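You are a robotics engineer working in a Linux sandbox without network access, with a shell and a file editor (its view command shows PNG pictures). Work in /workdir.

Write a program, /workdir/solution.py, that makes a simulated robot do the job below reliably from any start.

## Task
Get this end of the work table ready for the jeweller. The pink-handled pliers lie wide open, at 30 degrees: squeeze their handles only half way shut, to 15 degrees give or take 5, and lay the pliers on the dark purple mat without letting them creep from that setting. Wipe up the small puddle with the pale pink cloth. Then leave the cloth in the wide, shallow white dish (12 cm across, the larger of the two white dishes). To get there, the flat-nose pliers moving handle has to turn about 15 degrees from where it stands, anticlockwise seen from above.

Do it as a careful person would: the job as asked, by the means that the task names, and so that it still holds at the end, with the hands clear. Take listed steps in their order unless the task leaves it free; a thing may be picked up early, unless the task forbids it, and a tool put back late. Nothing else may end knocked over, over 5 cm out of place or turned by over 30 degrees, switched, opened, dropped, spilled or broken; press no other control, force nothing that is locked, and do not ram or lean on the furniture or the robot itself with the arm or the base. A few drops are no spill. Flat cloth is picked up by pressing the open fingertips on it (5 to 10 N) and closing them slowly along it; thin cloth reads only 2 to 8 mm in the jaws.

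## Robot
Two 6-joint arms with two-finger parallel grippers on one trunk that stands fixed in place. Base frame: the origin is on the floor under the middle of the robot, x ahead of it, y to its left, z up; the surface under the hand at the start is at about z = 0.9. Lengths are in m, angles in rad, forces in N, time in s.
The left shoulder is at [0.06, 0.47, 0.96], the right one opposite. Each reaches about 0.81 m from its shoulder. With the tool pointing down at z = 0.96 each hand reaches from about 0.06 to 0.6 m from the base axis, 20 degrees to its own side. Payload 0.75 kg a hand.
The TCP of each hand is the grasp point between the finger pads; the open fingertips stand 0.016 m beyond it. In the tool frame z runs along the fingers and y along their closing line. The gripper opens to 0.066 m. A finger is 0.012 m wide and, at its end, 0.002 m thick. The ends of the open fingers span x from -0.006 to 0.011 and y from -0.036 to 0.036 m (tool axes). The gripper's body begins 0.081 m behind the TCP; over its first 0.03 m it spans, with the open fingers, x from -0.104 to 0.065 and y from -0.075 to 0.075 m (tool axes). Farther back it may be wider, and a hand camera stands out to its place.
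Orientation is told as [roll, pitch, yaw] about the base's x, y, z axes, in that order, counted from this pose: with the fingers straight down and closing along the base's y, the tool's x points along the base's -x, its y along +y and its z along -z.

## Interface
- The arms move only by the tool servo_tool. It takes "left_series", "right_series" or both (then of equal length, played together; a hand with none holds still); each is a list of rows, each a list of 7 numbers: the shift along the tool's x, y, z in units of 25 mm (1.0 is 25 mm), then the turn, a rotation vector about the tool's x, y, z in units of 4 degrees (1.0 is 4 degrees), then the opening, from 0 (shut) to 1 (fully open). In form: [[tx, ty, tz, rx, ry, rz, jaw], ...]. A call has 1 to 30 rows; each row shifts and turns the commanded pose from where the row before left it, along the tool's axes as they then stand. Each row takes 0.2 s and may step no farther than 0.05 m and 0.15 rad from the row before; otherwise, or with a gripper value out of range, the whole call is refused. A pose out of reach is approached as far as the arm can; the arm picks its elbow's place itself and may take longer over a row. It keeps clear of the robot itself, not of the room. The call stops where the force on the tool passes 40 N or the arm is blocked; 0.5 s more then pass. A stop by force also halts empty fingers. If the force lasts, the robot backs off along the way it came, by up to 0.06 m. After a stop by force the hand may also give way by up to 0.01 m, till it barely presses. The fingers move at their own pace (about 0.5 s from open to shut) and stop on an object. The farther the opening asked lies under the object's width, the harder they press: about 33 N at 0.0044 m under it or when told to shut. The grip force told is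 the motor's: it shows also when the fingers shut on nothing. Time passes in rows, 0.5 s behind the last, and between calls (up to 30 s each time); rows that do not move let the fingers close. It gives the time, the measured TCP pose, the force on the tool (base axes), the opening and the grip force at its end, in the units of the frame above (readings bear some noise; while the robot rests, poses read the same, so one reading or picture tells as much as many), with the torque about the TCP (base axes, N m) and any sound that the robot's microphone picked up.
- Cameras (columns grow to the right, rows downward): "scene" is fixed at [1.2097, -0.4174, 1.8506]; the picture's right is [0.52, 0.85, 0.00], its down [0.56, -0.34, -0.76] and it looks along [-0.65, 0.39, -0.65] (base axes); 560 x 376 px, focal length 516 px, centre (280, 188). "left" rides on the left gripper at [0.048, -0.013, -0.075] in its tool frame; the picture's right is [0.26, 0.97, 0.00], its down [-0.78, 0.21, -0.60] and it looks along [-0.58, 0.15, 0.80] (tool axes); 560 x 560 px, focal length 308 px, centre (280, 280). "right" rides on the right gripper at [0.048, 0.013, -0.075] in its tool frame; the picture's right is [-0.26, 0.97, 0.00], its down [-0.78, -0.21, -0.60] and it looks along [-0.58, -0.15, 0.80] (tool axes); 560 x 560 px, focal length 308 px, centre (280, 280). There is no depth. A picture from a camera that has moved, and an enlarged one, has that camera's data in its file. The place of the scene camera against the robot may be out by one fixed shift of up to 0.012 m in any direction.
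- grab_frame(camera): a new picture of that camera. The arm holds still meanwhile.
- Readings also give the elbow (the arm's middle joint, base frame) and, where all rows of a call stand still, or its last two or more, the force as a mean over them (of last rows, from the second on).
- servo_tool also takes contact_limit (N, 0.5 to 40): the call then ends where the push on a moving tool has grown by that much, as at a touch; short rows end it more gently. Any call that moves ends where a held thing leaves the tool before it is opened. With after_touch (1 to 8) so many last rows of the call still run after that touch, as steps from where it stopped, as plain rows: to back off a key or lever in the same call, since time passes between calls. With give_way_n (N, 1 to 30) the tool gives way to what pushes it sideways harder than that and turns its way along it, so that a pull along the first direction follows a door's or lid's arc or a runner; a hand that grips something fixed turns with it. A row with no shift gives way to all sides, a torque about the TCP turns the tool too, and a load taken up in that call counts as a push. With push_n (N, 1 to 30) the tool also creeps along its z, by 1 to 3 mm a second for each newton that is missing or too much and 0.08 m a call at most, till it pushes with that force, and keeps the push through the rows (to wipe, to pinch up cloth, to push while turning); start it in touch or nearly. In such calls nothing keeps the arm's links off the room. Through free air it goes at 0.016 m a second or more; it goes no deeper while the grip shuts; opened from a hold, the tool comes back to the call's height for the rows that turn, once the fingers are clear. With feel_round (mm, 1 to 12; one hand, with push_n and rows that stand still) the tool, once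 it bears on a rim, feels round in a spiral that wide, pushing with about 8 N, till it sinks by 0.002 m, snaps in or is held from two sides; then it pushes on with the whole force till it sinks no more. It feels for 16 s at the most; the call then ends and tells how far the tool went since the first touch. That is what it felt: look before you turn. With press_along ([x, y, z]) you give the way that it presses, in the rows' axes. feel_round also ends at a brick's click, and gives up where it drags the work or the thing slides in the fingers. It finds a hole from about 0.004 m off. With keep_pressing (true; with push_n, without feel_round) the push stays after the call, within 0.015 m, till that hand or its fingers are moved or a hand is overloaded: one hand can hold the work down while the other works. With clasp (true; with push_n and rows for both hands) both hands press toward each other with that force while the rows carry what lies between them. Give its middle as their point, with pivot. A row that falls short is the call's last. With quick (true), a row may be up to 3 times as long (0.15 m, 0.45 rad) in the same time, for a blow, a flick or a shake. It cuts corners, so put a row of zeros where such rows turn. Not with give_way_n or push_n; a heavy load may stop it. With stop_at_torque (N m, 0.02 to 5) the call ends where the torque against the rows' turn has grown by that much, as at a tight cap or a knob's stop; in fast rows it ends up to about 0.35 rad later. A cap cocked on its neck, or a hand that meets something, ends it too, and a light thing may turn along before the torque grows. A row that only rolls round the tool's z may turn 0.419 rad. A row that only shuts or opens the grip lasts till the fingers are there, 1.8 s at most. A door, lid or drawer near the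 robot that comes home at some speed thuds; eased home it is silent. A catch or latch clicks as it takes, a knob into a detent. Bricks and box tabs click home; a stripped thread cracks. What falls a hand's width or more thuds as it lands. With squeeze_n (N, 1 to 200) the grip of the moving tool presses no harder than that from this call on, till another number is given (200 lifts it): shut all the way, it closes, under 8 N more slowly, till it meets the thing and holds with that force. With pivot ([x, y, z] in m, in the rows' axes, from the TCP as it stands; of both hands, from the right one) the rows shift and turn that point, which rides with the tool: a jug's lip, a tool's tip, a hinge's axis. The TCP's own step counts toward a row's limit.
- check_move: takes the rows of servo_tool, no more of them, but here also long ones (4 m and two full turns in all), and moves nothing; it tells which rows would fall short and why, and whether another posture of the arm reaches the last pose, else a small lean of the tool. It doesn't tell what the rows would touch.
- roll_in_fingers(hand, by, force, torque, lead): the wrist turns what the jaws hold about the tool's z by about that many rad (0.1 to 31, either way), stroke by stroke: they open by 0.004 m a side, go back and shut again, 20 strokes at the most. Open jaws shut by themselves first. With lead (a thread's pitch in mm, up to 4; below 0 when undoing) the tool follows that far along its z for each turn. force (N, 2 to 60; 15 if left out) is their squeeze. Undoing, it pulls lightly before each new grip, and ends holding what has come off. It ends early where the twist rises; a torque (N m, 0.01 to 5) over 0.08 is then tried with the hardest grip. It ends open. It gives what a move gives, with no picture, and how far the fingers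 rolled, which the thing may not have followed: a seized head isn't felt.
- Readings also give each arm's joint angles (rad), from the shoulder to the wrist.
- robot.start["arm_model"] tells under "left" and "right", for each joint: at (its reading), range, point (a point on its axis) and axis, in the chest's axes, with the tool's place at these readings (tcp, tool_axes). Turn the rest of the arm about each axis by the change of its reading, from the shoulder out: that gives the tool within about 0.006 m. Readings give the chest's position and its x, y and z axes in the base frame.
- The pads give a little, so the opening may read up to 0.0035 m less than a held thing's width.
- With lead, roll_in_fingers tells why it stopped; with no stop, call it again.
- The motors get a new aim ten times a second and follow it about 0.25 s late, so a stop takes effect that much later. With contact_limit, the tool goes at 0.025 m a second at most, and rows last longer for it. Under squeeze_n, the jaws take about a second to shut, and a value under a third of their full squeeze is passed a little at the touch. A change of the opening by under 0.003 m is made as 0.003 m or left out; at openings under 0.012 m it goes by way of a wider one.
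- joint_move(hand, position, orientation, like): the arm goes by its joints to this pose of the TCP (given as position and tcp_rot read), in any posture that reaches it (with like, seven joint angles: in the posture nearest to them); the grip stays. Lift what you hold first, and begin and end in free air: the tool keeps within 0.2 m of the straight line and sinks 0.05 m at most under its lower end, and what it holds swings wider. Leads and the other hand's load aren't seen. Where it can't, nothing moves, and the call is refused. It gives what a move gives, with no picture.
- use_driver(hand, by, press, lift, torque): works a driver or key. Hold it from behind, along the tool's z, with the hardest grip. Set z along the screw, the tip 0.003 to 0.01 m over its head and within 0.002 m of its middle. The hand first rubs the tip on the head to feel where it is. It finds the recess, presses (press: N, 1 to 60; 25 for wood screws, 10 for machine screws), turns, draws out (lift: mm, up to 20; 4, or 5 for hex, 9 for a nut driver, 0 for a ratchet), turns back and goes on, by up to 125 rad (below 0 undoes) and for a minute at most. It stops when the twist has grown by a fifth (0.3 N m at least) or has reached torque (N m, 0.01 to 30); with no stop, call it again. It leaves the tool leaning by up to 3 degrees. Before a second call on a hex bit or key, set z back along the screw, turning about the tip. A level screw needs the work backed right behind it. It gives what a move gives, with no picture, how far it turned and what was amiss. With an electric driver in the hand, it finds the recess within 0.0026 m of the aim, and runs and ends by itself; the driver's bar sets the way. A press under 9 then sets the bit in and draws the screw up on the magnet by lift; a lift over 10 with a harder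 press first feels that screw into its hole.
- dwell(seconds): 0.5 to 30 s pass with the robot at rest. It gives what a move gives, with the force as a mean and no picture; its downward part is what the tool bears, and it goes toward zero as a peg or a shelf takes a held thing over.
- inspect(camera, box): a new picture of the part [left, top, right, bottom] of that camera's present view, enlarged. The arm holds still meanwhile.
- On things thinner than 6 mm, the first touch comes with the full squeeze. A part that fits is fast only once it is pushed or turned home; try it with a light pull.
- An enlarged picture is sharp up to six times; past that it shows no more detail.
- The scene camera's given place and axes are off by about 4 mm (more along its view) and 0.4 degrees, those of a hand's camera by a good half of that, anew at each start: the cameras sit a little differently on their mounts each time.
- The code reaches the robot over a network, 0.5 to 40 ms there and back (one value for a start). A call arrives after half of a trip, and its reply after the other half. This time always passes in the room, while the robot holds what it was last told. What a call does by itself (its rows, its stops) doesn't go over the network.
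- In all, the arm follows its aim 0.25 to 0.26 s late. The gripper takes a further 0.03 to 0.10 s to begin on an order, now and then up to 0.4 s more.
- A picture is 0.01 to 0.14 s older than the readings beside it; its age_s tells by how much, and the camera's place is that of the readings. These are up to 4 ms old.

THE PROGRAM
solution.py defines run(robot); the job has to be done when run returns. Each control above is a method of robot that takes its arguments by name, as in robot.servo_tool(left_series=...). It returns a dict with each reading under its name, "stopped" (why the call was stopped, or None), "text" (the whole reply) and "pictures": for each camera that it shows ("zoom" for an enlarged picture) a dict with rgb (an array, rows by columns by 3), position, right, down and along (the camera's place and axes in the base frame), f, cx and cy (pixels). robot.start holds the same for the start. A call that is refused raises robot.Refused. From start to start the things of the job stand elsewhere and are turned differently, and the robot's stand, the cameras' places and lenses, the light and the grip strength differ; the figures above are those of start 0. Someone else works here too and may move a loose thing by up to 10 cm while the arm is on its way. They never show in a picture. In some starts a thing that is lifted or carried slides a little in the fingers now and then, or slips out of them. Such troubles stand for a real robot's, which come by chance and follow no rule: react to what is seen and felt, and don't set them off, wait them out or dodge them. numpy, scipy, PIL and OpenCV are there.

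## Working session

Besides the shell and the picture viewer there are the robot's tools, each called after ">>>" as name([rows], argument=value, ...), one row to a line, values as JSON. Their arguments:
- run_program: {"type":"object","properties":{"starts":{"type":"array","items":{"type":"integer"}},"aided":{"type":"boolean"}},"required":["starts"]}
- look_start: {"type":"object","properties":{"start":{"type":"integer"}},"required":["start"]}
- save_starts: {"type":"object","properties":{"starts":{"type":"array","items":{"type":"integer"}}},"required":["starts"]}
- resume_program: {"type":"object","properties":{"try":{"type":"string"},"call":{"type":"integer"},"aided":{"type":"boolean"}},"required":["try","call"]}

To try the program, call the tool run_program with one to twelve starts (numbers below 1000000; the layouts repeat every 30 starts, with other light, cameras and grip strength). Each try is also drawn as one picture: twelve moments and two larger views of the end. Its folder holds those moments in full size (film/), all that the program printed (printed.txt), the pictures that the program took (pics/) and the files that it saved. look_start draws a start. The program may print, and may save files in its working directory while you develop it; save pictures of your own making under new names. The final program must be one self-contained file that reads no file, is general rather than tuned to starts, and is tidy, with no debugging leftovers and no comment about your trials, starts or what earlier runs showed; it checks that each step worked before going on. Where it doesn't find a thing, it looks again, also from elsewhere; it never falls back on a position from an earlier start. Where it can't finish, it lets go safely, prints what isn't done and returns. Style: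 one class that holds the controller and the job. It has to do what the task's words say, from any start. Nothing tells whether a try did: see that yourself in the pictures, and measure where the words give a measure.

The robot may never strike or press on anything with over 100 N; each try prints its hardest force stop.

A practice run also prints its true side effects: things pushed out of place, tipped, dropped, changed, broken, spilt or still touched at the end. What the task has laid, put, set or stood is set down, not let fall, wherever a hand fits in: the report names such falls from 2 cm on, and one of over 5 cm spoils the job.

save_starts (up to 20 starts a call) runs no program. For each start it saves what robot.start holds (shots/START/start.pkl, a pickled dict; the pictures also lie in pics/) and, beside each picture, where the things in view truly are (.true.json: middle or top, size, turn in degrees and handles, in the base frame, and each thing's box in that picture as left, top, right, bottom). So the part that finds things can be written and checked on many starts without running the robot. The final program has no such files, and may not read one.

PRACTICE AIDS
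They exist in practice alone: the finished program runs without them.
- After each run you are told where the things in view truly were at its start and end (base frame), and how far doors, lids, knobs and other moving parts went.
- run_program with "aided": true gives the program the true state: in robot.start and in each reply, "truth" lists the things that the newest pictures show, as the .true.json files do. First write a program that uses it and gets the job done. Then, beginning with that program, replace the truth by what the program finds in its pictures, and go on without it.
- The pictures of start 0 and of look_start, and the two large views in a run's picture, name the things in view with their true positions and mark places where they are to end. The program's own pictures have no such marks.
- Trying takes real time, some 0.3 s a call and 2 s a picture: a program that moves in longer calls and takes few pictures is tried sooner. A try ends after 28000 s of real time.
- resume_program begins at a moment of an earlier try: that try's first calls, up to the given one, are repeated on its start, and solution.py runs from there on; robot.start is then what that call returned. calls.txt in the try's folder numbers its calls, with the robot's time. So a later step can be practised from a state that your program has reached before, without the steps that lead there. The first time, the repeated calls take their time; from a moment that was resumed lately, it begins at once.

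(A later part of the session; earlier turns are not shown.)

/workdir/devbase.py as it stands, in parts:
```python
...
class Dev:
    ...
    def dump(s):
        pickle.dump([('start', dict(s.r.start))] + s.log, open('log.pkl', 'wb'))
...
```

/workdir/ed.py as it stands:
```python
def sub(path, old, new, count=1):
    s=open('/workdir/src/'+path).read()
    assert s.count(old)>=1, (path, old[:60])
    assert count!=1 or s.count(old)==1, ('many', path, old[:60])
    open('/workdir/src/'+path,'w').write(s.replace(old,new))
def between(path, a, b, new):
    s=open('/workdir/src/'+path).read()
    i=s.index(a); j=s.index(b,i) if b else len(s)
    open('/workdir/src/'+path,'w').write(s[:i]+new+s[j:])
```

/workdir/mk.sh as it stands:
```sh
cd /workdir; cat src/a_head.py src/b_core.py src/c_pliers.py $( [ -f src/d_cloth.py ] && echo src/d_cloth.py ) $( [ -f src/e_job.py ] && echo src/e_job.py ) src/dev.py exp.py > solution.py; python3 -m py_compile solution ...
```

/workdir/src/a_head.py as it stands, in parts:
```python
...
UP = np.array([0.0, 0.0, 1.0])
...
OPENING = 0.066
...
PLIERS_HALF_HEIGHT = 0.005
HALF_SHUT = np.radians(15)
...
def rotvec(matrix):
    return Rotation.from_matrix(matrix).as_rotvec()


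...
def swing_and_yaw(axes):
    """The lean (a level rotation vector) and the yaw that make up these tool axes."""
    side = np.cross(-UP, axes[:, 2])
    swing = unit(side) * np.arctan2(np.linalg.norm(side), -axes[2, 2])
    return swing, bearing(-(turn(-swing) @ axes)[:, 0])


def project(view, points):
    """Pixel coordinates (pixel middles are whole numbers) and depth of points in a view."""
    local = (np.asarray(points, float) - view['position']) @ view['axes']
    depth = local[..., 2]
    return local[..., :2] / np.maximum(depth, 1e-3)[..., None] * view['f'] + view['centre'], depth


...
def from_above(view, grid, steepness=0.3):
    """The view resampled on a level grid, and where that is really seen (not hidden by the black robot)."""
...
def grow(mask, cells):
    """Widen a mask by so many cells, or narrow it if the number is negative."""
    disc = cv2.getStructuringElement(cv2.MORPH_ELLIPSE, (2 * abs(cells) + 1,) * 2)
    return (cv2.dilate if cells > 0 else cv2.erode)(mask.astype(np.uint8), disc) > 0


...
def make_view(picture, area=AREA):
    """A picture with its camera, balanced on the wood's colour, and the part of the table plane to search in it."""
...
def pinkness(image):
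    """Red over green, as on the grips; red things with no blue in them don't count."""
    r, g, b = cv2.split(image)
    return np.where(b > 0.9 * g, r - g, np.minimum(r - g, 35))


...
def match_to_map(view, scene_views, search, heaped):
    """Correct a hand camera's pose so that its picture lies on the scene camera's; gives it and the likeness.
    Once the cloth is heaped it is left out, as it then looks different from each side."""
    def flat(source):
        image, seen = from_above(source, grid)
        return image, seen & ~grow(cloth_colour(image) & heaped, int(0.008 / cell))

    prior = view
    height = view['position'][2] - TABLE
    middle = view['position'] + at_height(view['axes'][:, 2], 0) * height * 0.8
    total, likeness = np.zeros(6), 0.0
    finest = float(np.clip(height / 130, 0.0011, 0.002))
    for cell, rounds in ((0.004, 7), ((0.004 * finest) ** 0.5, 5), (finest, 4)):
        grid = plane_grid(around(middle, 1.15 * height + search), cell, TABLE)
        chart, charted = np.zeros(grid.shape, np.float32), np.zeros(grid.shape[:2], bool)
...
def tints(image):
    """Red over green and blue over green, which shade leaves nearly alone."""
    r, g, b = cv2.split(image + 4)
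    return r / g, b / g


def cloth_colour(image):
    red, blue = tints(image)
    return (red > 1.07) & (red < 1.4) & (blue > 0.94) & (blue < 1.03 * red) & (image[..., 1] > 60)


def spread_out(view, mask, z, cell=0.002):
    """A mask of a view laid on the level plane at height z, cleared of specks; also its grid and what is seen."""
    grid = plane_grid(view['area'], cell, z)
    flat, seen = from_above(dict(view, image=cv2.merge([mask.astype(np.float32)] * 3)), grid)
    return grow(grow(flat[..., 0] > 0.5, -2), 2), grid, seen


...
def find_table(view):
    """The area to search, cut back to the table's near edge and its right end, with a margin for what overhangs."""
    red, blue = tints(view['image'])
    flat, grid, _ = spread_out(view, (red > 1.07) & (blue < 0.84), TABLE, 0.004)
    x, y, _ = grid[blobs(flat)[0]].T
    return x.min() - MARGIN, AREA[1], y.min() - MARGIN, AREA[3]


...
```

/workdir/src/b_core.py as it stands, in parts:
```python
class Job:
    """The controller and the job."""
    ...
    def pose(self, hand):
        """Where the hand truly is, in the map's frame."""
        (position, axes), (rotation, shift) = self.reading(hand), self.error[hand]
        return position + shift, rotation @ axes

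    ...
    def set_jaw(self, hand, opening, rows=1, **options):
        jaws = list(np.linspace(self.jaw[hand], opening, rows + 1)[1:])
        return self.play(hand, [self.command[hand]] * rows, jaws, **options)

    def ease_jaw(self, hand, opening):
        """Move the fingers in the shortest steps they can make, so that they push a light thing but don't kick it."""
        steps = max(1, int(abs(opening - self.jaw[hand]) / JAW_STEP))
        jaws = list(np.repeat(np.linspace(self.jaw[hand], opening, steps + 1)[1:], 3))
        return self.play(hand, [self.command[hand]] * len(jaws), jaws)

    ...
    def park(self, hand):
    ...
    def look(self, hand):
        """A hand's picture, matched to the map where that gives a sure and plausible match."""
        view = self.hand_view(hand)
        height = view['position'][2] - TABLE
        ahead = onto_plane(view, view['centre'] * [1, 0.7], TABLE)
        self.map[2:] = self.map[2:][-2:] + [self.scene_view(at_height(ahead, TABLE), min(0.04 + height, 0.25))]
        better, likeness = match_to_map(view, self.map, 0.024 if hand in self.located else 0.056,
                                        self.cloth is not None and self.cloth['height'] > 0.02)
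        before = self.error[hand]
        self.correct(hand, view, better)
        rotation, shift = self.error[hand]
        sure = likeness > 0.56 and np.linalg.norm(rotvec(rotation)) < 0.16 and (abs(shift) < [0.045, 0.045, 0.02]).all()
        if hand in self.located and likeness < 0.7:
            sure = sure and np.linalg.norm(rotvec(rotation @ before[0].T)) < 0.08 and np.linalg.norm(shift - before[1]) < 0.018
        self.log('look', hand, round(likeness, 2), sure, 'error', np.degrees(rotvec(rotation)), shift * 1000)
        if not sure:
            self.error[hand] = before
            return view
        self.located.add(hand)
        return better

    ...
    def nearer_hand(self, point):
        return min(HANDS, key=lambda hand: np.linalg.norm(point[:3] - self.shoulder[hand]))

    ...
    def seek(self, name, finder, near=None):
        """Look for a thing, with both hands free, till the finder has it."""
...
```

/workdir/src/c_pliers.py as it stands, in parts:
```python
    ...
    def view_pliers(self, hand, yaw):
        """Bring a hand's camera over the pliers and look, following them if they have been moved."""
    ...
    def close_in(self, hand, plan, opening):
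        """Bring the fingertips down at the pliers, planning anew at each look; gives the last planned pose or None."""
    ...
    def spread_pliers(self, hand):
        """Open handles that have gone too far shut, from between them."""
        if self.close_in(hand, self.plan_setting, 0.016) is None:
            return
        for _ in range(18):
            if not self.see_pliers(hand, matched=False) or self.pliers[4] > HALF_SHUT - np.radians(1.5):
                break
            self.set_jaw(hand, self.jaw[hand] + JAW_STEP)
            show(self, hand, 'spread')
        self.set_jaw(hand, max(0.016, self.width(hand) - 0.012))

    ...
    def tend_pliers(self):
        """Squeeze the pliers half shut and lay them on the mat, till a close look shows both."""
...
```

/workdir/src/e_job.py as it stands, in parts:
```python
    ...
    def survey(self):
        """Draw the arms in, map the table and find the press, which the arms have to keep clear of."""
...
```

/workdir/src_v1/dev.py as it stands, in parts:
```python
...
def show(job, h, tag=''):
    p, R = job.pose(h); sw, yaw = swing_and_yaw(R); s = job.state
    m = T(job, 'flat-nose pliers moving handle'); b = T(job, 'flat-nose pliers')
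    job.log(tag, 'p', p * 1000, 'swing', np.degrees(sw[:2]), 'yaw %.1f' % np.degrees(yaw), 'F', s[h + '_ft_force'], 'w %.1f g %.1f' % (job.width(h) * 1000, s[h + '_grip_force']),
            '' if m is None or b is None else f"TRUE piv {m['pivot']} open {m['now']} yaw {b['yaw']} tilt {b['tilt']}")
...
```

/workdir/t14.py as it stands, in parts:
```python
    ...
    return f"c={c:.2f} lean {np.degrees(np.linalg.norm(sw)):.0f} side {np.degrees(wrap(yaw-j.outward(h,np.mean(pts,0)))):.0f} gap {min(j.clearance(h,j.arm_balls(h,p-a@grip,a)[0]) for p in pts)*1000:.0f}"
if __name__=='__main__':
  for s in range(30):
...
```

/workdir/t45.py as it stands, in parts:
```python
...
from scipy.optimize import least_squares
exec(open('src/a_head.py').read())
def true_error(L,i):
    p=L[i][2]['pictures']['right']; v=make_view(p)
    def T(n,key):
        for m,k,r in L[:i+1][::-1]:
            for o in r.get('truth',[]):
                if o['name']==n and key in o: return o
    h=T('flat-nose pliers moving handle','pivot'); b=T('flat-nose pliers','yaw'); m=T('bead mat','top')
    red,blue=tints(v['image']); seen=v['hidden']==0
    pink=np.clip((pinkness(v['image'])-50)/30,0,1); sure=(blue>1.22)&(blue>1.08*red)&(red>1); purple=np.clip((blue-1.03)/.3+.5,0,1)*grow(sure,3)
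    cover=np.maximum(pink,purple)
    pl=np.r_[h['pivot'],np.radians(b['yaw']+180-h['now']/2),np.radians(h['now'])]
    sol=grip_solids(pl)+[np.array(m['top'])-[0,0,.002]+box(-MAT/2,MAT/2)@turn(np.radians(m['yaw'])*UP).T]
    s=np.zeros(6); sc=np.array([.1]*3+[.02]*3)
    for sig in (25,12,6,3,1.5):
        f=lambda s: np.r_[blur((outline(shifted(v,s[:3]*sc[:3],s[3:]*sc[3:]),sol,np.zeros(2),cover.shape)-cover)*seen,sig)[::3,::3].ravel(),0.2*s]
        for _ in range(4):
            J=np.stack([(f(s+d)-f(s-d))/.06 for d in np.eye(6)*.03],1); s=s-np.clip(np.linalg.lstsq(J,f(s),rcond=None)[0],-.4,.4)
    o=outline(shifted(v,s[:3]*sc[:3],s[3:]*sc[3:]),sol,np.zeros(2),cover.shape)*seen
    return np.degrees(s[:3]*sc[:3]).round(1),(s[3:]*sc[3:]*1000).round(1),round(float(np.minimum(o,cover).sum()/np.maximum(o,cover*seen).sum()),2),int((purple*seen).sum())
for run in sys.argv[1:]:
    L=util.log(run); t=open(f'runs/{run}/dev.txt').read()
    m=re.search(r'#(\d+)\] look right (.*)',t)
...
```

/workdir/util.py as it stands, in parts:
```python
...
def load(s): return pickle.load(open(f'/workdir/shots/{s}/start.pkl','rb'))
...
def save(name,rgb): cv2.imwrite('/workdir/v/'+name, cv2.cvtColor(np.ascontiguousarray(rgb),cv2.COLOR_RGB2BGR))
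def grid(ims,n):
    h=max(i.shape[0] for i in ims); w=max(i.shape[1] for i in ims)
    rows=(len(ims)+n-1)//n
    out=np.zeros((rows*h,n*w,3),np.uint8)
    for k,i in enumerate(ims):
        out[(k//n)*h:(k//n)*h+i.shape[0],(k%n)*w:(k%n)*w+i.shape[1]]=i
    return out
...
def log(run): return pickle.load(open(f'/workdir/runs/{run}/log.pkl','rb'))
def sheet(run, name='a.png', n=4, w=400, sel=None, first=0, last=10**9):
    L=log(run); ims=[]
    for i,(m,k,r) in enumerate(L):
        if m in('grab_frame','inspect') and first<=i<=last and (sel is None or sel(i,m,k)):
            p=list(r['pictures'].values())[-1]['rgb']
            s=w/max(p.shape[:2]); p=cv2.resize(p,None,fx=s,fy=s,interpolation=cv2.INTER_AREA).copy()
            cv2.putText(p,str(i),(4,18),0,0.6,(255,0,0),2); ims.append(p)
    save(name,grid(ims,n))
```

```bash
cd /workdir && cat runs/03[0-3]_start*/dev.txt | grep " look " | sed -E 's/  */ /g' | awk '{print $5, $6}' | sort | uniq -c | awk '{printf "%s:%s:%s ", $2, $3, $1}'; echo; grep -H " look .*False" runs/03[0-3]_start*/dev.txt | grep -v start72 | sed -E 's/  */ /g' | cut -c1-150 | head -40
```

```text
0.33:False:1 0.39:False:1 0.42:False:5 0.43:False:8 0.44:False:2 0.45:False:5 0.46:False:1 0.47:False:1 0.5:False:2 0.52:False:1 0.53:False:2 0.54:False:1 0.55:False:1 0.56:False:1 0.56:True:1 0.57:False:1 0.58:True:2 0.59:False:1 0.59:True:3 0.6:False:2 0.6:True:2 0.61:False:1 0.61:True:2 0.62:False:1 0.62:True:5 0.63:False:1 0.63:True:2 0.64:False:1 0.64:True:5 0.65:False:1 0.65:True:3 0.66:True:5 0.67:True:4 0.68:True:7 0.69:True:8 0.7:False:1 0.7:True:8 0.71:True:11 0.72:True:6 0.73:True:6 0.74:True:7 0.75:True:10 0.76:True:6 0.77:True:3 0.78:True:9 0.79:True:2 0.8:True:2 0.81:True:9 0.82:True:10 0.83:True:4 0.84:True:3 0.85:True:4 0.86:True:4 0.87:True:1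 0.88:True:2 0.9:True:1 
runs/030_start9/dev.txt:[25s #22] look right 0.55 False error [-2.1 -1.2 0.2] [ 1.6 -17.7 -6.2]
runs/030_start9/dev.txt:[37s #28] look right 0.39 False error [-7.4 2.5 1.3] [ 4.1 -6.7 -2.5]
runs/030_start9/dev.txt:[91s #80] look right 0.42 False error [-7.4 2.5 1.6] [ 4.1 -6.4 -1.9]
runs/030_start9/dev.txt:[98s #84] look right 0.42 False error [-7.7 1.5 2.8] [ 4.2 -8.7 -3.8]
runs/030_start9/dev.txt:[155s #120] look right 0.65 False error [-6.1 -4.6 -1. ] [-9.1 -8. -5.9]
runs/032_start32/dev.txt:[145s #116] look right 0.54 False error [-2.3 -8.8 3.4] [-23. 5.7 -2.7]
runs/032_start37/dev.txt:[94s #89] look right 0.46 False error [-1. 0.7 0.7] [-15.4 12.6 -2.9]
runs/032_start42/dev.txt:[19s #15] look right 0.53 False error [-5. -2. 4.6] [13.3 -3.4 -2.6]
runs/032_start42/dev.txt:[83s #75] look right 0.5 False error [-6.1 -4.3 5.3] [12.8 -1.4 1.1]
runs/032_start42/dev.txt:[137s #109] look right 0.57 False error [-6.4 -4.9 7.4] [ 9.1 -8.9 3.5]
runs/033_start101/dev.txt:[142s #107] look right 0.59 False error [13.6 -4. 0.7] [-12.8 -12.7 8.7]
runs/033_start101/dev.txt:[151s #118] look right 0.64 False error [ 2. 3.3 -1.5] [ 3.9 -0.3 17.7]
runs/033_start101/dev.txt:[250s #169] look left 0.52 False error [-1.7 -0. 2.1] [ 1. 13.3 5.7]
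runs/033_start46/dev.txt:[125s #103] look right 0.56 False error [ 0.3 -0.4 -1.7] [ -7.9 -12.3 0.9]
runs/033_start55/dev.txt:[17s #15] look left 0.7 False error [-0.8 2.5 -1.9] [ 20.9 -6.1 -20.3]
runs/033_start67/dev.txt:[17s #15] look left 0.63 False error [-5.9 2.8 0.4] [9.8 1.3 2.8]
runs/033_start79/dev.txt:[83s #81] look right 0.53 False error [-1.9 -2.6 -2.7] [-5.3 43.8 1.7]
runs/033_start79/dev.txt:[240s #173] look left 0.5 False error [-1.5 1.4 -0.7] [-5.1 39.3 8.2]
```

```bash
cd /workdir && cat > t46.py <<'E'
# re-match from the improved pose, offline
import util, numpy as np, cv2, sys, re, time
exec(open('src/a_head.py').read())
def case(run,which=0):
    L=util.log(run); t=open(f'runs/{run}/dev.txt').read()
    m=list(re.finditer(r'#(\d+)\] look (\w+) (.*)',t))[which]; n=int(m.group(1)); hand=m.group(2)
    first=make_view(L[0][2]['pictures']['scene']); area=find_table(first)
    sc=[i for i in range(1,len(L)) if L[i][0] in('grab_frame','inspect') and L[i][1].get('camera')=='scene']
    maps=[make_view(list(L[i][2]['pictures'].values())[-1],area) for i in sc[:2]+[n-1]]
    return make_view(L[n-2][2]['pictures'][hand],area),maps,m.group(3)
if __name__=='__main__':
  for run in sys.argv[1:]:
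    run,_,w=run.partition(':')
    v,maps,txt=case(run,int(w or 0)); print(run,re.sub(' +',' ',txt))
    b=v
    for k in range(4):
        t0=time.process_time()
        b,l=match_to_map(b,maps,0.056 if k==0 else 0.012,False)
        print('   ',round(l,2),np.degrees(rotvec(b['axes']@v['axes'].T)).round(1),((b['position']-v['position'])*1000).round(1),round(time.process_time()-t0,2))
E
python3 t46.py 033_start72 032_start42 033_start55 033_start67 030_start9 033_start43; python3 t45.py 033_start72 032_start42 033_start43 030_start9
```

```text
033_start72 0.42 False error [-6.2 -3.2 5.3] [10.7 1.7 -7.3]
    0.43 [-6.2 -3.2  5.3] [ 4.6 14.7 -8.2] 1.88
    0.61 [-6.2 -4.5  4.9] [ 2.6 11.4 -1.9] 1.64
    0.62 [-6.2 -4.5  4.9] [ 2.3 11.4 -1.8] 1.55
    0.62 [-6.2 -4.5  4.9] [ 2.3 11.4 -1.8] 1.62
032_start42 0.53 False error [-5. -2. 4.6] [13.3 -3.4 -2.6]
    0.53 [-5.  -2.   4.6] [ 7.9  6.9 -2.1] 1.84
    0.53 [-5.  -2.   4.6] [ 8.   7.  -2.1] 1.52
    0.53 [-5.  -2.   4.6] [ 8.   7.  -2.1] 1.51
    0.53 [-5.  -2.   4.6] [ 8.   7.  -2.1] 1.53
033_start55 0.81 True error [ 1.5 0.9 -0.5] [13.1 -2.6 -3.4]
    0.81 [ 1.5  0.9 -0.5] [14.5 -4.  -1.6] 2.09
    0.83 [ 1.4  1.  -0.5] [15.1 -3.4 -1.7] 1.87
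    0.82 [ 1.4  1.  -0.5] [15.  -3.4 -1.8] 1.9
    0.83 [ 1.4  1.  -0.5] [15.  -3.4 -1.7] 2.14
033_start67 0.66 True error [-5.2 1.8 1.2] [-13.2 2.1 0.6]
    0.66 [-5.2  1.8  1.2] [-12.1   6.8  -1.9] 2.33
    0.66 [-5.1  1.7  1.3] [-12.4   6.6  -1.8] 1.86
    0.66 [-5.1  1.7  1.3] [-12.4   6.6  -1.8] 1.79
    0.66 [-5.1  1.7  1.3] [-12.4   6.6  -1.8] 1.84
030_start9 0.59 True error [-2.7 0.8 1.4] [ 0.7 -17.4 -3.3]
    0.59 [-3.3  0.2  0.9] [  1.5 -13.5  -0.3] 1.69
    0.59 [-3.6 -0.1  0.6] [  0.2 -12.2  -0.6] 1.28
    0.59 [-3.6 -0.1  0.6] [  0.4 -12.2  -0.6] 1.37
    0.59 [-3.6 -0.1  0.7] [  0.4 -12.3  -0.5] 1.29
033_start43 0.77 True error [ 1. -0.9 -1.8] [-3.1 0.2 1.5]
    0.77 [ 1.  -0.9 -1.8] [-4.8 -2.4  1. ] 1.77
    0.77 [ 1.  -0.9 -1.8] [-4.8 -2.4  1. ] 1.5
    0.77 [ 1.  -0.9 -1.8] [-4.8 -2.4  1. ] 1.5
    0.77 [ 1.  -0.9 -1.8] [-4.8 -2.4  1. ] 1.58
033_start72 0.42 False error [-6.2 -3.2 5.3] [10.7 1.7 -7.3] | TRUE [-8.8 -6.2  4.8] [-12.   22.8   0.6] 0.96 12387
032_start42 0.53 False error [-5. -2. 4.6] [13.3 -3.4 -2.6] | TRUE [-9.4 -5.9  5. ] [-11.7  25.4   1.5] 0.96 12015
033_start43 0.77 True error [ 1. -0.9 -1.8] [-3.1 0.2 1.5] | TRUE [ 1.8 -0.  -1.7] [-1.9 -4.9  1.3] 0.95 10660
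030_start9 0.59 True error [-2.7 0.8 1.4] [ 0.7 -17.4 -3.3] | TRUE [ 9.8 -0.1  1.6] [  1.1 -27.  -13.9] 0.7 350
```

```bash
cd /workdir && python3 -c "
import util
util.sheet('033_start72',n=3,w=560,first=0,last=14)
"
```

```text
(no output)
```

View /workdir/v/a.png

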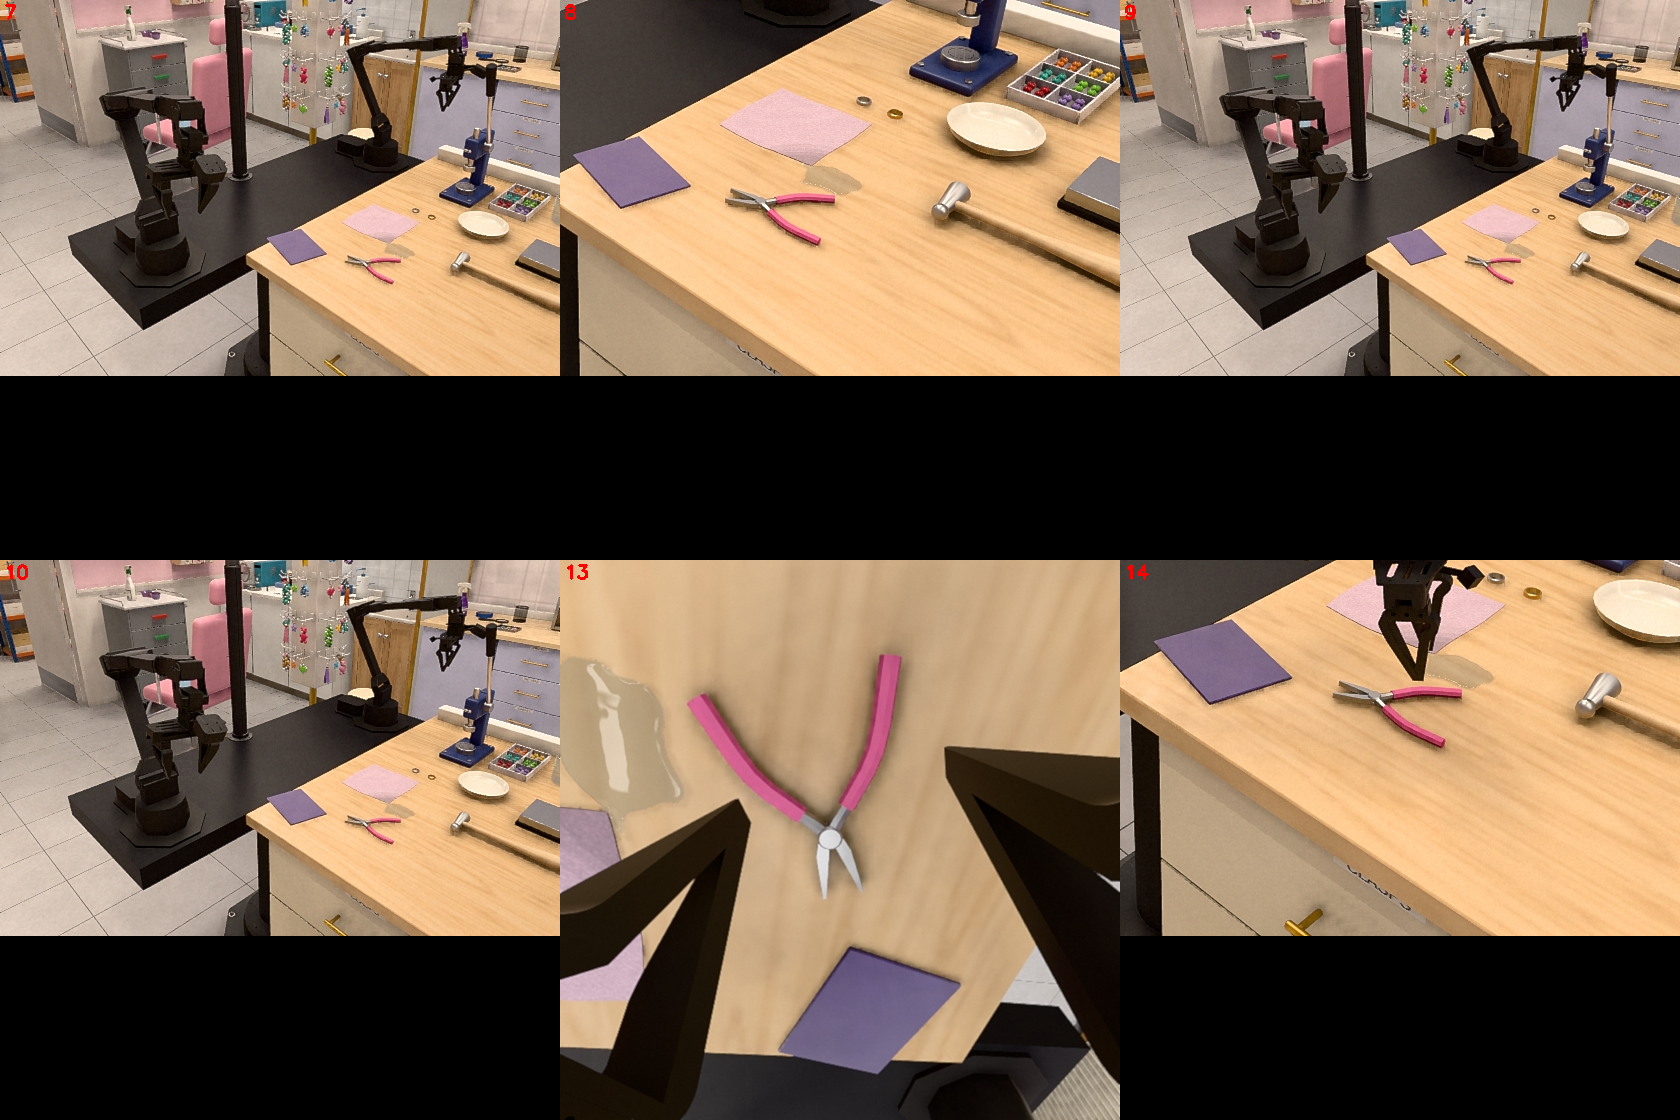

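```bash
cd /workdir && nproc && cat > t47.py <<'E'
import sys,glob,re,pickle,numpy as np,util
sys.argv=sys.argv[:1]
exec(open('t45.py').read())
import t46
from multiprocessing import Pool
def one(run):
    try:
        L=util.log(run); t=open(f'runs/{run}/dev.txt').read()
        ms=list(re.finditer(r'#(\d+)\] look (\w+) (.*)',t)); k=[m.group(2) for m in ms].index('right')
        tr=true_error(L,int(ms[k].group(1))-2)
        v,maps,txt=t46.case(run,k)
        return run,tr,v,maps
    except Exception as e: return None
runs=[d.split('/')[-1] for d in sorted(glob.glob('runs/02[6-9]_start*')+glob.glob('runs/03[23]_start*'))]
with Pool(4) as p: out=[o for o in p.map(one,runs) if o and o[1][2]>0.9 and o[1][3]>4000]
pickle.dump(out,open('looks.pkl','wb')); print(len(runs),len(out))
E
time python3 t47.py
```

```text
2
39 29
real	2m14.761s
user	4m5.587s
sys	0m7.515s
```

```bash
cd /workdir && cat > t48.py <<'E'
import pickle,numpy as np,sys
from multiprocessing import Pool
src=open('src/a_head.py').read()
old='''        image, seen = from_above(source, grid)
        return image, seen & ~grow(cloth_colour(image) & heaped, int(0.008 / cell))
'''
new='''        image, seen = from_above(source, grid)
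        upper = from_above(source, grid + LIFT * UP)[0]
        tops = raised_colour(upper)
        seen &= tops | ~raised_colour(image)
        image[tops] = upper[tops]
        return image, seen & ~grow(cloth_colour(image) & heaped, int(0.008 / cell))
'''
extra='''
def raised_colour(image):
    red, blue = tints(image)
    return grow((pinkness(image) > 55) | (blue > 1.15) & (red > 1.0), 1)
'''
assert old in src
V={}
for name,s in (('base',src),('lift5',src.replace(old,new)+extra+'LIFT=0.005\n')):
    g={}; exec(s,g); V[name]=g
C=pickle.load(open('looks.pkl','rb'))
def one(c):
    run,tr,v,maps=c; row=[]
    for name,g in V.items():
        b,l=g['match_to_map'](v,maps,0.056,False)
        for k in range(2):
            e=np.degrees(g['rotvec'](b['axes']@v['axes'].T))-tr[0]
            row+=[l,np.linalg.norm(e[:2])]
            if k==0: b,l=g['match_to_map'](b,maps,0.012,False)
    return run,np.linalg.norm(tr[0][:2]),row
with Pool(2) as p: R=p.map(one,C)
for run,t,row in R: print(run[4:].ljust(9),'%4.1f |'%t,' '.join('%.2f/%.1f'%(row[i],row[i+1]) for i in range(0,len(row),2)))
print(np.mean([r[2] for r in R],0).round(2))
E
time OMP_NUM_THREADS=1 python3 t48.py
```

```text
start17    0.4 | 0.76/1.6 0.76/1.6 0.75/1.5 0.75/1.5
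start18    2.2 | 0.78/0.8 0.79/0.9 0.77/0.3 0.77/0.3
start19    1.6 | 0.79/1.3 0.79/1.3 0.79/0.9 0.79/0.9
start22    1.4 | 0.84/0.2 0.84/0.2 0.84/0.2 0.84/0.3
start31    2.7 | 0.78/2.3 0.78/2.3 0.76/2.1 0.76/2.1
start4     1.2 | 0.75/0.5 0.75/0.5 0.77/0.4 0.76/0.4
start20    3.9 | 0.76/1.2 0.76/1.1 0.84/0.5 0.84/0.5
start21    2.3 | 0.75/2.0 0.74/2.1 0.71/0.4 0.71/0.4
start23    1.6 | 0.77/1.3 0.77/1.3 0.76/0.7 0.76/0.7
start24    3.3 | 0.72/2.1 0.72/2.1 0.72/0.9 0.72/0.9
start25    2.8 | 0.65/1.9 0.64/2.2 0.72/0.5 0.72/0.5
start26    2.5 | 0.74/0.7 0.74/0.7 0.75/0.6 0.75/0.6
start27    3.1 | 0.72/2.3 0.73/2.3 0.71/0.4 0.72/0.4
start28    1.6 | 0.79/0.2 0.80/0.2 0.78/0.4 0.78/0.4
start29    5.0 | 0.77/1.7 0.78/1.7 0.74/0.5 0.75/0.5
start21    2.1 | 0.74/2.1 0.74/2.1 0.71/0.5 0.71/0.5
start23    0.6 | 0.78/2.1 0.78/2.1 0.78/0.6 0.78/0.6
start32    6.7 | 0.71/4.0 0.71/4.0 0.72/4.5 0.72/4.5
start35    2.1 | 0.81/0.6 0.81/0.7 0.79/0.0 0.79/0.0
start38    4.4 | 0.73/1.8 0.73/1.8 0.73/1.4 0.72/1.4
start42   11.1 | 0.53/5.9 0.53/5.9 0.66/3.9 0.66/3.9
start43    1.8 | 0.77/1.2 0.77/1.2 0.77/1.1 0.78/1.1
start44    0.8 | 0.81/1.2 0.81/1.1 0.80/1.0 0.80/1.0
start48    1.7 | 0.71/0.7 0.71/0.7 0.75/1.0 0.75/1.0
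start51    2.6 | 0.83/1.3 0.83/1.2 0.81/0.3 0.81/0.3
start55    3.2 | 0.63/0.8 0.64/0.5 0.69/1.2 0.69/1.2
start72   10.8 | 0.43/4.0 0.61/3.2 0.74/3.6 0.74/3.6
start79    0.9 | 0.64/1.1 0.65/1.1 0.74/1.4 0.76/1.4
start80    3.7 | 0.82/0.9 0.82/0.7 0.81/0.7 0.81/0.7
[0.74 1.64 0.74 1.61 0.76 1.09 0.76 1.09]
real	1m40.569s
user	2m47.340s
sys	0m10.408s
```

```bash
cd /workdir && python3 - <<'E'
from ed import *
sub('src/a_head.py','''    Once the cloth is heaped it is left out, as it then looks different from each side."""
    def flat(source):
        image, seen = from_above(source, grid)
        return image, seen & ~grow(cloth_colour(image) & heaped, int(0.008 / cell))
''','''    Pliers and mat are laid at their own height. A heaped cloth is left out, as it looks different from each side."""
    def flat(source):
        image, seen = from_above(source, grid)
        upper = from_above(source, grid + PLIERS_HALF_HEIGHT * UP)[0]
        tops = grip_or_mat_colour(upper)
        seen &= tops | ~grip_or_mat_colour(image)
        image[tops] = upper[tops]
        return image, seen & ~grow(cloth_colour(image) & heaped, int(0.008 / cell))
''')
sub('src/a_head.py','''def spread_out(view''','''def grip_or_mat_colour(image):
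    red, blue = tints(image)
    return grow((pinkness(image) > 55) | (blue > 1.15) & (red > 1.0), 1)


def spread_out(view''')
sub('src/b_core.py','np.linalg.norm(rotvec(rotation)) < 0.16','np.linalg.norm(rotvec(rotation)) < 0.22')
sub('src/c_pliers.py','''        if self.close_in(hand, self.plan_setting, 0.016) is None:
            return
''','''        if self.close_in(hand, self.plan_setting, 0.0) is None:
            return
        self.set_jaw(hand, 0.016)
''')
E
cp exp.py exp_full.py; cat > exp.py <<'E'
def main(robot):
    global HALF_SHUT
    j = Job(robot); j.survey()
    j.mat = j.seek('mat', find_mat, j.mat)
    j.pliers = j.seek('pliers', find_pliers, j.pliers)['pose']
    hand = j.nearer_hand(j.mat)
    for _ in range(3):
        if j.close_in(hand, j.plan_setting, OPENING) is not None: break
        j.pliers = j.seek('pliers', find_pliers, j.pliers)['pose']
    j.ease_jaw(hand, 0.024); show(j, hand, 'SHUT'); j.ease_jaw(hand, OPENING)
    j.view_pliers(hand, swing_and_yaw(j.pose(hand)[1])[1])
    j.tend_pliers(); j.park(hand)
E
sh mk.sh
```

```text
Traceback (most recent call last):
  File "<stdin>", line 2, in <module>
  File "/workdir/ed.py", line 2, in sub
    s=open('/workdir/src/'+path).read()
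      ~~~~^^^^^^^^^^^^^^^^^^^^^^
FileNotFoundError: [Errno 2] No such file or directory: '/workdir/src/src/a_head.py'
```

>>> run_program(starts=[72,44,55,2], aided=true)

```text
start 72: the program crashed; ended at 383 s after 338 calls; force stops 0; side effects: none; picture: runs/034_start72/film.png
truly, at the start (base frame, m): flat-nose pliers moving handle middle [0.513, -0.186, 0.905], turned to 30.0 degrees (shut 0.0, open 30.0); flat-nose pliers middle [0.484, -0.156, 0.905], turned -143.0 degrees; bead mat top [0.311, -0.238, 0.904], turned 164.0 degrees; polishing cloth middle [0.388, 0.006, 0.901], its own corners [[0.461, 0.085, 0.902], [0.314, 0.079, 0.902], [0.316, -0.068, 0.901], [0.463, -0.061, 0.901]], 100% lying open; drip dish top [0.592, 0.173, 0.904], turned -165.0 degrees; plain ring middle [0.42, 0.13, 0.903], turned 180.0 degrees; plain ring middle [0.47, 0.13, 0.903], turned 180.0 degrees; bead mat middle [0.311, -0.238, 0.902], turned 164.0 degrees; ring reducing press ram middle [0.47, 0.31, 1.037], slid to -0.0 (shut 0.0, open 0.046); ring reducing press lever middle [0.5, 0.284, 1.203], turned to -0.0 degrees (shut 0.0, open 65.0); drip dish middle [0.592, 0.173, 0.911], turned -165.0 degrees; glass bead middle [0.589, 0.321, 0.909], turned 176.0 degrees
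truly, at the end (base frame, m): flat-nose pliers moving handle middle [0.513, -0.186, 0.905], turned to 0.0 degrees (shut 0.0, open 30.0); flat-nose pliers middle [0.489, -0.172, 0.905], turned -157.0 degrees; bead mat top [0.311, -0.238, 0.904], turned 164.0 degrees; polishing cloth middle [0.388, 0.006, 0.901], its own corners [[0.461, 0.085, 0.901], [0.314, 0.079, 0.902], [0.316, -0.068, 0.901], [0.463, -0.061, 0.901]], 100% lying open; drip dish top [0.592, 0.173, 0.904], turned -165.0 degrees; bead mat middle [0.311, -0.238, 0.902], turned 164.0 degrees; composing table clasps drawer middle [0.6, -0.049, 0.736], slid to 0.0 (shut 0.0, open 0.668); ring reducing press ram middle [0.47, 0.31, 1.037], slid to -0.0 (shut 0.0, open 0.046); plain ring middle [0.47, 0.13, 0.903], turned 180.0 degrees; chasing hammer middle [0.75, -0.02, 0.914], turned -176.0 degrees; plain ring middle [0.42, 0.13, 0.903], turned 180.0 degrees; ring reducing press lever middle [0.5, 0.284, 1.203], turned to -0.0 degrees (shut 0.0, open 65.0); drip dish middle [0.592, 0.173, 0.911], turned -165.0 degrees; bead sorting tray middle [0.605, 0.38, 0.91], turned 180.0 degrees; steel bench block middle [0.77, 0.13, 0.915], turned 0.0 degrees; glass bead middle [0.589, 0.321, 0.909], turned 176.0 degrees
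truly, parts that move: flat-nose pliers moving handle turns from 0 (shut) to 30 (open) degrees: 30 at the start, -0 to 30 on the way, 0 at the end; ring reducing press ram slides from 0 (shut) to 46 (open) mm: -0 at the start, -0 to -0 on the way, -0 at the end; ring reducing press lever turns from 0 (shut) to 65 (open) degrees: -0 at the start, -0 to -0 on the way, -0 at the end; composing table clasps drawer slides from 0 (shut) to 668 (open) mm: 0 at the start, 0 to 0 on the way, 0 at the end; composing table chains drawer slides from 0 (shut) to 668 (open) mm: 0 at the start, 0 to 0 on the way, 0 at the end
Traceback (most recent call last):
  File "solution.py", line 1582, in run
    main(_Rec(robot))
    ~~~~^^^^^^^^^^^^^
  File "solution.py", line 1608, in main
    j.tend_pliers(); j.park(hand)
    ~~~~~~~~~~~~~^^
  File "solution.py", line 1280, in tend_pliers
    raise RuntimeError('the pliers could not be brought half shut onto the mat')
RuntimeError: the pliers could not be brought half shut onto the mat

start 44: the program ran to its end; ended at 209 s after 155 calls; force stops 0; side effects: none; picture: runs/034_start44/film.png
truly, at the start (base frame, m): flat-nose pliers moving handle middle [0.542, -0.14, 0.905], turned to 30.0 degrees (shut 0.0, open 30.0); flat-nose pliers middle [0.503, -0.155, 0.905], turned -75.0 degrees; bead mat top [0.317, -0.281, 0.904], turned -78.0 degrees; polishing cloth middle [0.388, 0.006, 0.901], its own corners [[0.461, 0.085, 0.902], [0.314, 0.079, 0.902], [0.316, -0.068, 0.901], [0.463, -0.061, 0.901]], 100% lying open; drip dish top [0.582, 0.119, 0.904], turned 177.0 degrees; plain ring middle [0.42, 0.13, 0.903], turned 180.0 degrees; bead mat middle [0.317, -0.281, 0.902], turned -78.0 degrees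; plain ring middle [0.47, 0.13, 0.903], turned 180.0 degrees; ring reducing press ram middle [0.47, 0.31, 1.037], slid to -0.0 (shut 0.0, open 0.046); ring reducing press lever middle [0.5, 0.284, 1.203], turned to -0.0 degrees (shut 0.0, open 65.0); drip dish middle [0.582, 0.119, 0.911], turned 177.0 degrees; glass bead middle [0.589, 0.321, 0.909], turned 176.0 degrees
truly, at the end (base frame, m): flat-nose pliers moving handle middle [0.332, -0.262, 0.909], turned to 16.3 degrees (shut 0.0, open 30.0); flat-nose pliers middle [0.304, -0.284, 0.909], turned -71.0 degrees; bead mat top [0.317, -0.281, 0.904], turned -78.0 degrees; polishing cloth middle [0.388, 0.006, 0.901], its own corners [[0.461, 0.085, 0.902], [0.314, 0.079, 0.902], [0.316, -0.068, 0.901], [0.463, -0.061, 0.901]], 100% lying open; drip dish top [0.582, 0.119, 0.904], turned 177.0 degrees; ring reducing press ram middle [0.47, 0.31, 1.037], slid to -0.0 (shut 0.0, open 0.046); bead mat middle [0.317, -0.281, 0.902], turned -78.0 degrees; ring reducing press lever middle [0.5, 0.284, 1.203], turned to -0.0 degrees (shut 0.0, open 65.0); bead sorting tray middle [0.605, 0.38, 0.91], turned 180.0 degrees; glass bead middle [0.589, 0.321, 0.909], turned 176.0 degrees; glass bead middle [0.621, 0.339, 0.909], turned -180.0 degrees; glass bead middle [0.622, 0.322, 0.909], turned 171.0 degrees; glass bead middle [0.639, 0.339, 0.909], turned -175.0 degrees
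truly, parts that move: flat-nose pliers moving handle turns from 0 (shut) to 30 (open) degrees: 30 at the start, -0 to 30 on the way, 16.3 at the end; ring reducing press ram slides from 0 (shut) to 46 (open) mm: -0 at the start, -0 to -0 on the way, -0 at the end; ring reducing press lever turns from 0 (shut) to 65 (open) degrees: -0 at the start, -0 to -0 on the way, -0 at the end

start 55: the program crashed; ended at 384 s after 343 calls; force stops 0; side effects: none; picture: runs/034_start55/film.png
truly, at the start (base frame, m): flat-nose pliers moving handle middle [0.518, -0.155, 0.905], turned to 30.0 degrees (shut 0.0, open 30.0); flat-nose pliers middle [0.489, -0.126, 0.905], turned -141.0 degrees; bead mat top [0.327, -0.201, 0.904], turned -88.0 degrees; polishing cloth middle [0.388, 0.057, 0.901], its own corners [[0.461, 0.135, 0.902], [0.314, 0.129, 0.902], [0.316, -0.018, 0.901], [0.463, -0.011, 0.901]], 100% lying open; drip dish top [0.609, 0.213, 0.904], turned 134.0 degrees; plain ring middle [0.42, 0.18, 0.903], turned -180.0 degrees; bead mat middle [0.327, -0.201, 0.902], turned -88.0 degrees; plain ring middle [0.47, 0.18, 0.903], turned -180.0 degrees; ring reducing press ram middle [0.47, 0.36, 1.037], slid to -0.0 (shut 0.0, open 0.046); ring reducing press lever middle [0.5, 0.334, 1.203], turned to -0.0 degrees (shut 0.0, open 65.0); drip dish middle [0.609, 0.213, 0.911], turned 134.0 degrees
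truly, at the end (base frame, m): flat-nose pliers moving handle middle [0.53, -0.159, 0.905], turned to 0.0 degrees (shut 0.0, open 30.0); flat-nose pliers middle [0.506, -0.143, 0.905], turned -160.0 degrees; bead mat top [0.327, -0.201, 0.904], turned -88.0 degrees; polishing cloth middle [0.388, 0.057, 0.901], its own corners [[0.461, 0.135, 0.901], [0.314, 0.129, 0.902], [0.316, -0.018, 0.901], [0.463, -0.011, 0.901]], 100% lying open; drip dish top [0.609, 0.213, 0.904], turned 134.0 degrees; bead mat middle [0.327, -0.201, 0.902], turned -88.0 degrees; ring reducing press ram middle [0.47, 0.36, 1.037], slid to -0.0 (shut 0.0, open 0.046); ring reducing press lever middle [0.5, 0.334, 1.203], turned to -0.0 degrees (shut 0.0, open 65.0); chasing hammer middle [0.75, 0.031, 0.914], turned -176.0 degrees; plain ring middle [0.47, 0.18, 0.903], turned -180.0 degrees; plain ring middle [0.42, 0.18, 0.903], turned -180.0 degrees; drip dish middle [0.609, 0.213, 0.911], turned 134.0 degrees; glass bead middle [0.59, 0.388, 0.909], turned 156.0 degrees; bead sorting tray middle [0.605, 0.43, 0.91], turned 180.0 degrees; glass bead middle [0.589, 0.372, 0.909], turned 176.0 degrees; steel bench block middle [0.77, 0.18, 0.915], turned 0.0 degrees
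truly, parts that move: flat-nose pliers moving handle turns from 0 (shut) to 30 (open) degrees: 30 at the start, -0 to 30 on the way, 0 at the end; ring reducing press ram slides from 0 (shut) to 46 (open) mm: -0 at the start, -0 to -0 on the way, -0 at the end; ring reducing press lever turns from 0 (shut) to 65 (open) degrees: -0 at the start, -0 to -0 on the way, -0 at the end
Traceback (most recent call last):
  File "solution.py", line 1582, in run
    main(_Rec(robot))
    ~~~~^^^^^^^^^^^^^
  File "solution.py", line 1608, in main
    j.tend_pliers(); j.park(hand)
    ~~~~~~~~~~~~~^^
  File "solution.py", line 1280, in tend_pliers
    raise RuntimeError('the pliers could not be brought half shut onto the mat')
RuntimeError: the pliers could not be brought half shut onto the mat

start 2: the program crashed; ended at 384 s after 321 calls; force stops 0; side effects: none; picture: runs/034_start2/film.png
truly, at the start (base frame, m): flat-nose pliers moving handle middle [0.537, -0.062, 0.905], turned to 30.0 degrees (shut 0.0, open 30.0); flat-nose pliers middle [0.497, -0.075, 0.905], turned -78.0 degrees; bead mat top [0.307, -0.158, 0.904], turned 128.0 degrees; polishing cloth middle [0.388, 0.106, 0.901], its own corners [[0.461, 0.185, 0.902], [0.314, 0.179, 0.902], [0.316, 0.032, 0.901], [0.463, 0.039, 0.901]], 100% lying open; drip dish top [0.593, 0.232, 0.904], turned -1.0 degrees; bead mat middle [0.307, -0.158, 0.902], turned 128.0 degrees; plain ring middle [0.42, 0.23, 0.903], turned 180.0 degrees; plain ring middle [0.47, 0.23, 0.903], turned 180.0 degrees; ring reducing press ram middle [0.47, 0.41, 1.037], slid to -0.0 (shut 0.0, open 0.046); drip dish middle [0.593, 0.232, 0.911], turned -1.0 degrees; ring reducing press lever middle [0.5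, 0.384, 1.203], turned to -0.0 degrees (shut 0.0, open 65.0)
truly, at the end (base frame, m): flat-nose pliers moving handle middle [0.517, -0.062, 0.905], turned to 0.2 degrees (shut 0.0, open 30.0); flat-nose pliers middle [0.494, -0.078, 0.905], turned -92.0 degrees; bead mat top [0.307, -0.158, 0.904], turned 128.0 degrees; polishing cloth middle [0.388, 0.106, 0.901], its own corners [[0.461, 0.185, 0.901], [0.314, 0.179, 0.902], [0.316, 0.032, 0.901], [0.463, 0.039, 0.901]], 100% lying open; drip dish top [0.593, 0.232, 0.904], turned -1.0 degrees; bead mat middle [0.307, -0.158, 0.902], turned 128.0 degrees; ring reducing press ram middle [0.47, 0.41, 1.037], slid to -0.0 (shut 0.0, open 0.046); ring reducing press lever middle [0.5, 0.384, 1.203], turned to -0.0 degrees (shut 0.0, open 65.0); composing table clasps drawer middle [0.6, 0.051, 0.736], slid to 0.0 (shut 0.0, open 0.668); plain ring middle [0.47, 0.23, 0.903], turned 180.0 degrees; plain ring middle [0.42, 0.23, 0.903], turned 180.0 degrees; chasing hammer middle [0.75, 0.08, 0.914], turned -176.0 degrees; drip dish middle [0.593, 0.232, 0.911], turned -1.0 degrees; glass bead middle [0.571, 0.48, 0.909], turned -161.0 degrees; glass bead middle [0.59, 0.497, 0.909], turned -159.0 degrees; glass bead middle [0.591, 0.537, 0.909], turned 166.0 degrees
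truly, parts that move: flat-nose pliers moving handle turns from 0 (shut) to 30 (open) degrees: 30 at the start, 0 to 30 on the way, 0.2 at the end; ring reducing press ram slides from 0 (shut) to 46 (open) mm: -0 at the start, -0 to -0 on the way, -0 at the end; ring reducing press lever turns from 0 (shut) to 65 (open) degrees: -0 at the start, -0 to -0 on the way, -0 at the end; composing table clasps drawer slides from 0 (shut) to 668 (open) mm: 0 at the start, 0 to 0 on the way, 0 at the end
Traceback (most recent call last):
  File "solution.py", line 1582, in run
    main(_Rec(robot))
    ~~~~^^^^^^^^^^^^^
  File "solution.py", line 1608, in main
    j.tend_pliers(); j.park(hand)
    ~~~~~~~~~~~~~^^
  File "solution.py", line 1280, in tend_pliers
    raise RuntimeError('the pliers could not be brought half shut onto the mat')
RuntimeError: the pliers could not be brought half shut onto the mat
```

```bash
cd /workdir && awk '/SHUT/{f=1} f' runs/034_start2/dev.txt | sed -E -e 's/np.float64\(([-0-9.e]*)\)/\1/g' -e 's/array\((\[[^]]*\])\)/\1/g' -e 's/  */ /g' | head -32 | cut -c1-210
```

```text
[40s #28] SHUT p [514.5 -88.1 917.1] swing [20.7 -1.2] yaw -93.6 F [16.2, 9.8, 5.7] w 27.5 g 0.1 TRUE piv [0.513, -0.089, 0.905] open -0.0 yaw -92.0 tilt 0
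[51s #32] travel right [0, 1] 0.04 0.04
[52s #35] look right 0.75 True error [-2.2 -2.1 0.4] [ 0.1 -0.1 -2. ]
[52s #35] pliers ([514.1, -94. , 905. , 87.9, -0.4], 1.001, 0.94, 1.0) TRUE [0.513, -0.089, 0.905] open -0.0 yaw -92.0 tilt 0
[52s #37] travel right [0, 1] 0.04 0.04
[60s #40] TEND False -14.4 False
[63s #41] travel right [0, 1] 0.04 0.04
[67s #44] look right 0.79 True error [-2.2 -2.1 0.3] [-0.5 -0.5 -1.8]
[67s #44] pliers ([514. , -94. , 905. , 87.8, -0.3], 1.002, 0.94, 1.0) TRUE [0.513, -0.089, 0.905] open -0.0 yaw -92.0 tilt 0
[67s #44] travel right [0, 1] 0.04 0.04
[72s #46] close_in p [513. -47.3 953.4] swing [26.8 -1.2] yaw -92.2 F [-23.8, -16.1, -3.9] w 65.5 g 0.0 TRUE piv [0.513, -0.089, 0.905] open -0.0 yaw -92.0 tilt 0
[72s #47] pliers ([514.5, -94.4, 905. , 87.9, -0.5], 0.979, 0.94, 1.0) TRUE [0.513, -0.089, 0.905] open -0.0 yaw -92.0 tilt 0
[76s #51] close_in p [516.3 -46.8 931.2] swing [27.2 -1.1] yaw -91.8 F [4.3, 3.1, 6.1] w 16.2 g 0.1 TRUE piv [0.513, -0.089, 0.905] open -0.0 yaw -92.0 tilt 0
[76s #52] pliers ([514.7, -94.2, 905. , 88.1, -0.3], 1.0, 0.88, 0.45) TRUE [0.513, -0.089, 0.905] open -0.0 yaw -92.0 tilt 0
[76s #52] sink [ 0. 0. -16.1] -12.2
[81s #53] touch: gap 16.9 sunk 6.6 [-5.8, -4.7, 3.7]
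[84s #54] touch: gap 10.4 sunk 0.2 [17.2, 11.4, 18.0]
[85s #55] landed False p [518.1 -45.8 924.7] swing [28. -1.4] yaw -91.7 F [-21.5, -13.8, 0.2] w 16.2 g 0.7 TRUE piv [0.515, -0.088, 0.905] open 0.4 yaw -92.0 tilt 0
[87s #57] travel right [0, 1] 0.04 0.04
[89s #60] look right 0.79 True error [-2.1 -2.1 0.2] [-0.3 0.2 -1.7]
[89s #60] pliers ([512.7, -96.3, 905. , 88.3, -0.3], 1.002, 0.94, 1.0) TRUE [0.512, -0.092, 0.905] open -0.0 yaw -92.0 tilt 0
[89s #60] TEND True -15.3 False
[92s #61] travel right [0, 1] 0.04 0.04
[93s #64] look right 0.79 True error [-2.2 -2.2 0.4] [-0.4 -0.2 -1.6]
[93s #64] pliers ([512.4, -96.4, 905. , 88.3, -0.4], 1.001, 0.94, 1.0) TRUE [0.512, -0.092, 0.905] open -0.0 yaw -92.0 tilt 0
[93s #64] travel right [0, 1] 0.04 0.04
[98s #67] close_in p [515.5 -48.8 955.4] swing [27.3 -1.6] yaw -91.6 F [4.7, 2.2, 7.0] w 65.5 g 0.1 TRUE piv [0.512, -0.092, 0.905] open -0.0 yaw -92.0 tilt 0
[98s #68] pliers ([513.5, -96.8, 905. , 88.5, -0.5], 0.979, 0.93, 1.0) TRUE [0.512, -0.092, 0.905] open -0.0 yaw -92.0 tilt 0
[103s #73] close_in p [514.7 -49.3 935.3] swing [27.2 -1. ] yaw -91.4 F [-6.9, -5.5, 1.7] w 16.2 g 0.0 TRUE piv [0.512, -0.092, 0.905] open -0.0 yaw -92.0 tilt 0
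[103s #74] pliers ([513.4, -96.5, 905. , 88.5, -0.3], 1.002, 0.88, 0.45) TRUE [0.512, -0.092, 0.905] open -0.0 yaw -92.0 tilt 0
[103s #74] sink [ -0. 0.2 -20.2] -22.3
[108s #75] touch: gap 21.0 sunk 10.9 [-6.9, -2.5, 3.1]
```

```bash
cd /workdir && python3 - <<'E'
import util, cv2, numpy as np
L=util.log('034_start2')
ims=[list(L[i][2]['pictures'].values())[-1]['rgb'] for i in (46,51)]
for i in (53,54):
    print(i,L[i][0],list(L[i][2].get('pictures',{})))
import glob
print(sorted(glob.glob('runs/034_start2/pics/*'))[:6], len(glob.glob('runs/034_start2/pics/*')))
for i in (54,):
    for k,p in L[i][2].get('pictures',{}).items(): ims.append(p['rgb'])
util.save('a.png',util.grid(ims,3))
E
```

```text
53 servo_tool []
54 servo_tool []
['runs/034_start2/pics/000_left.json', 'runs/034_start2/pics/000_left.png', 'runs/034_start2/pics/000_right.json', 'runs/034_start2/pics/000_right.png', 'runs/034_start2/pics/000_scene.json', 'runs/034_start2/pics/000_scene.png'] 178
```

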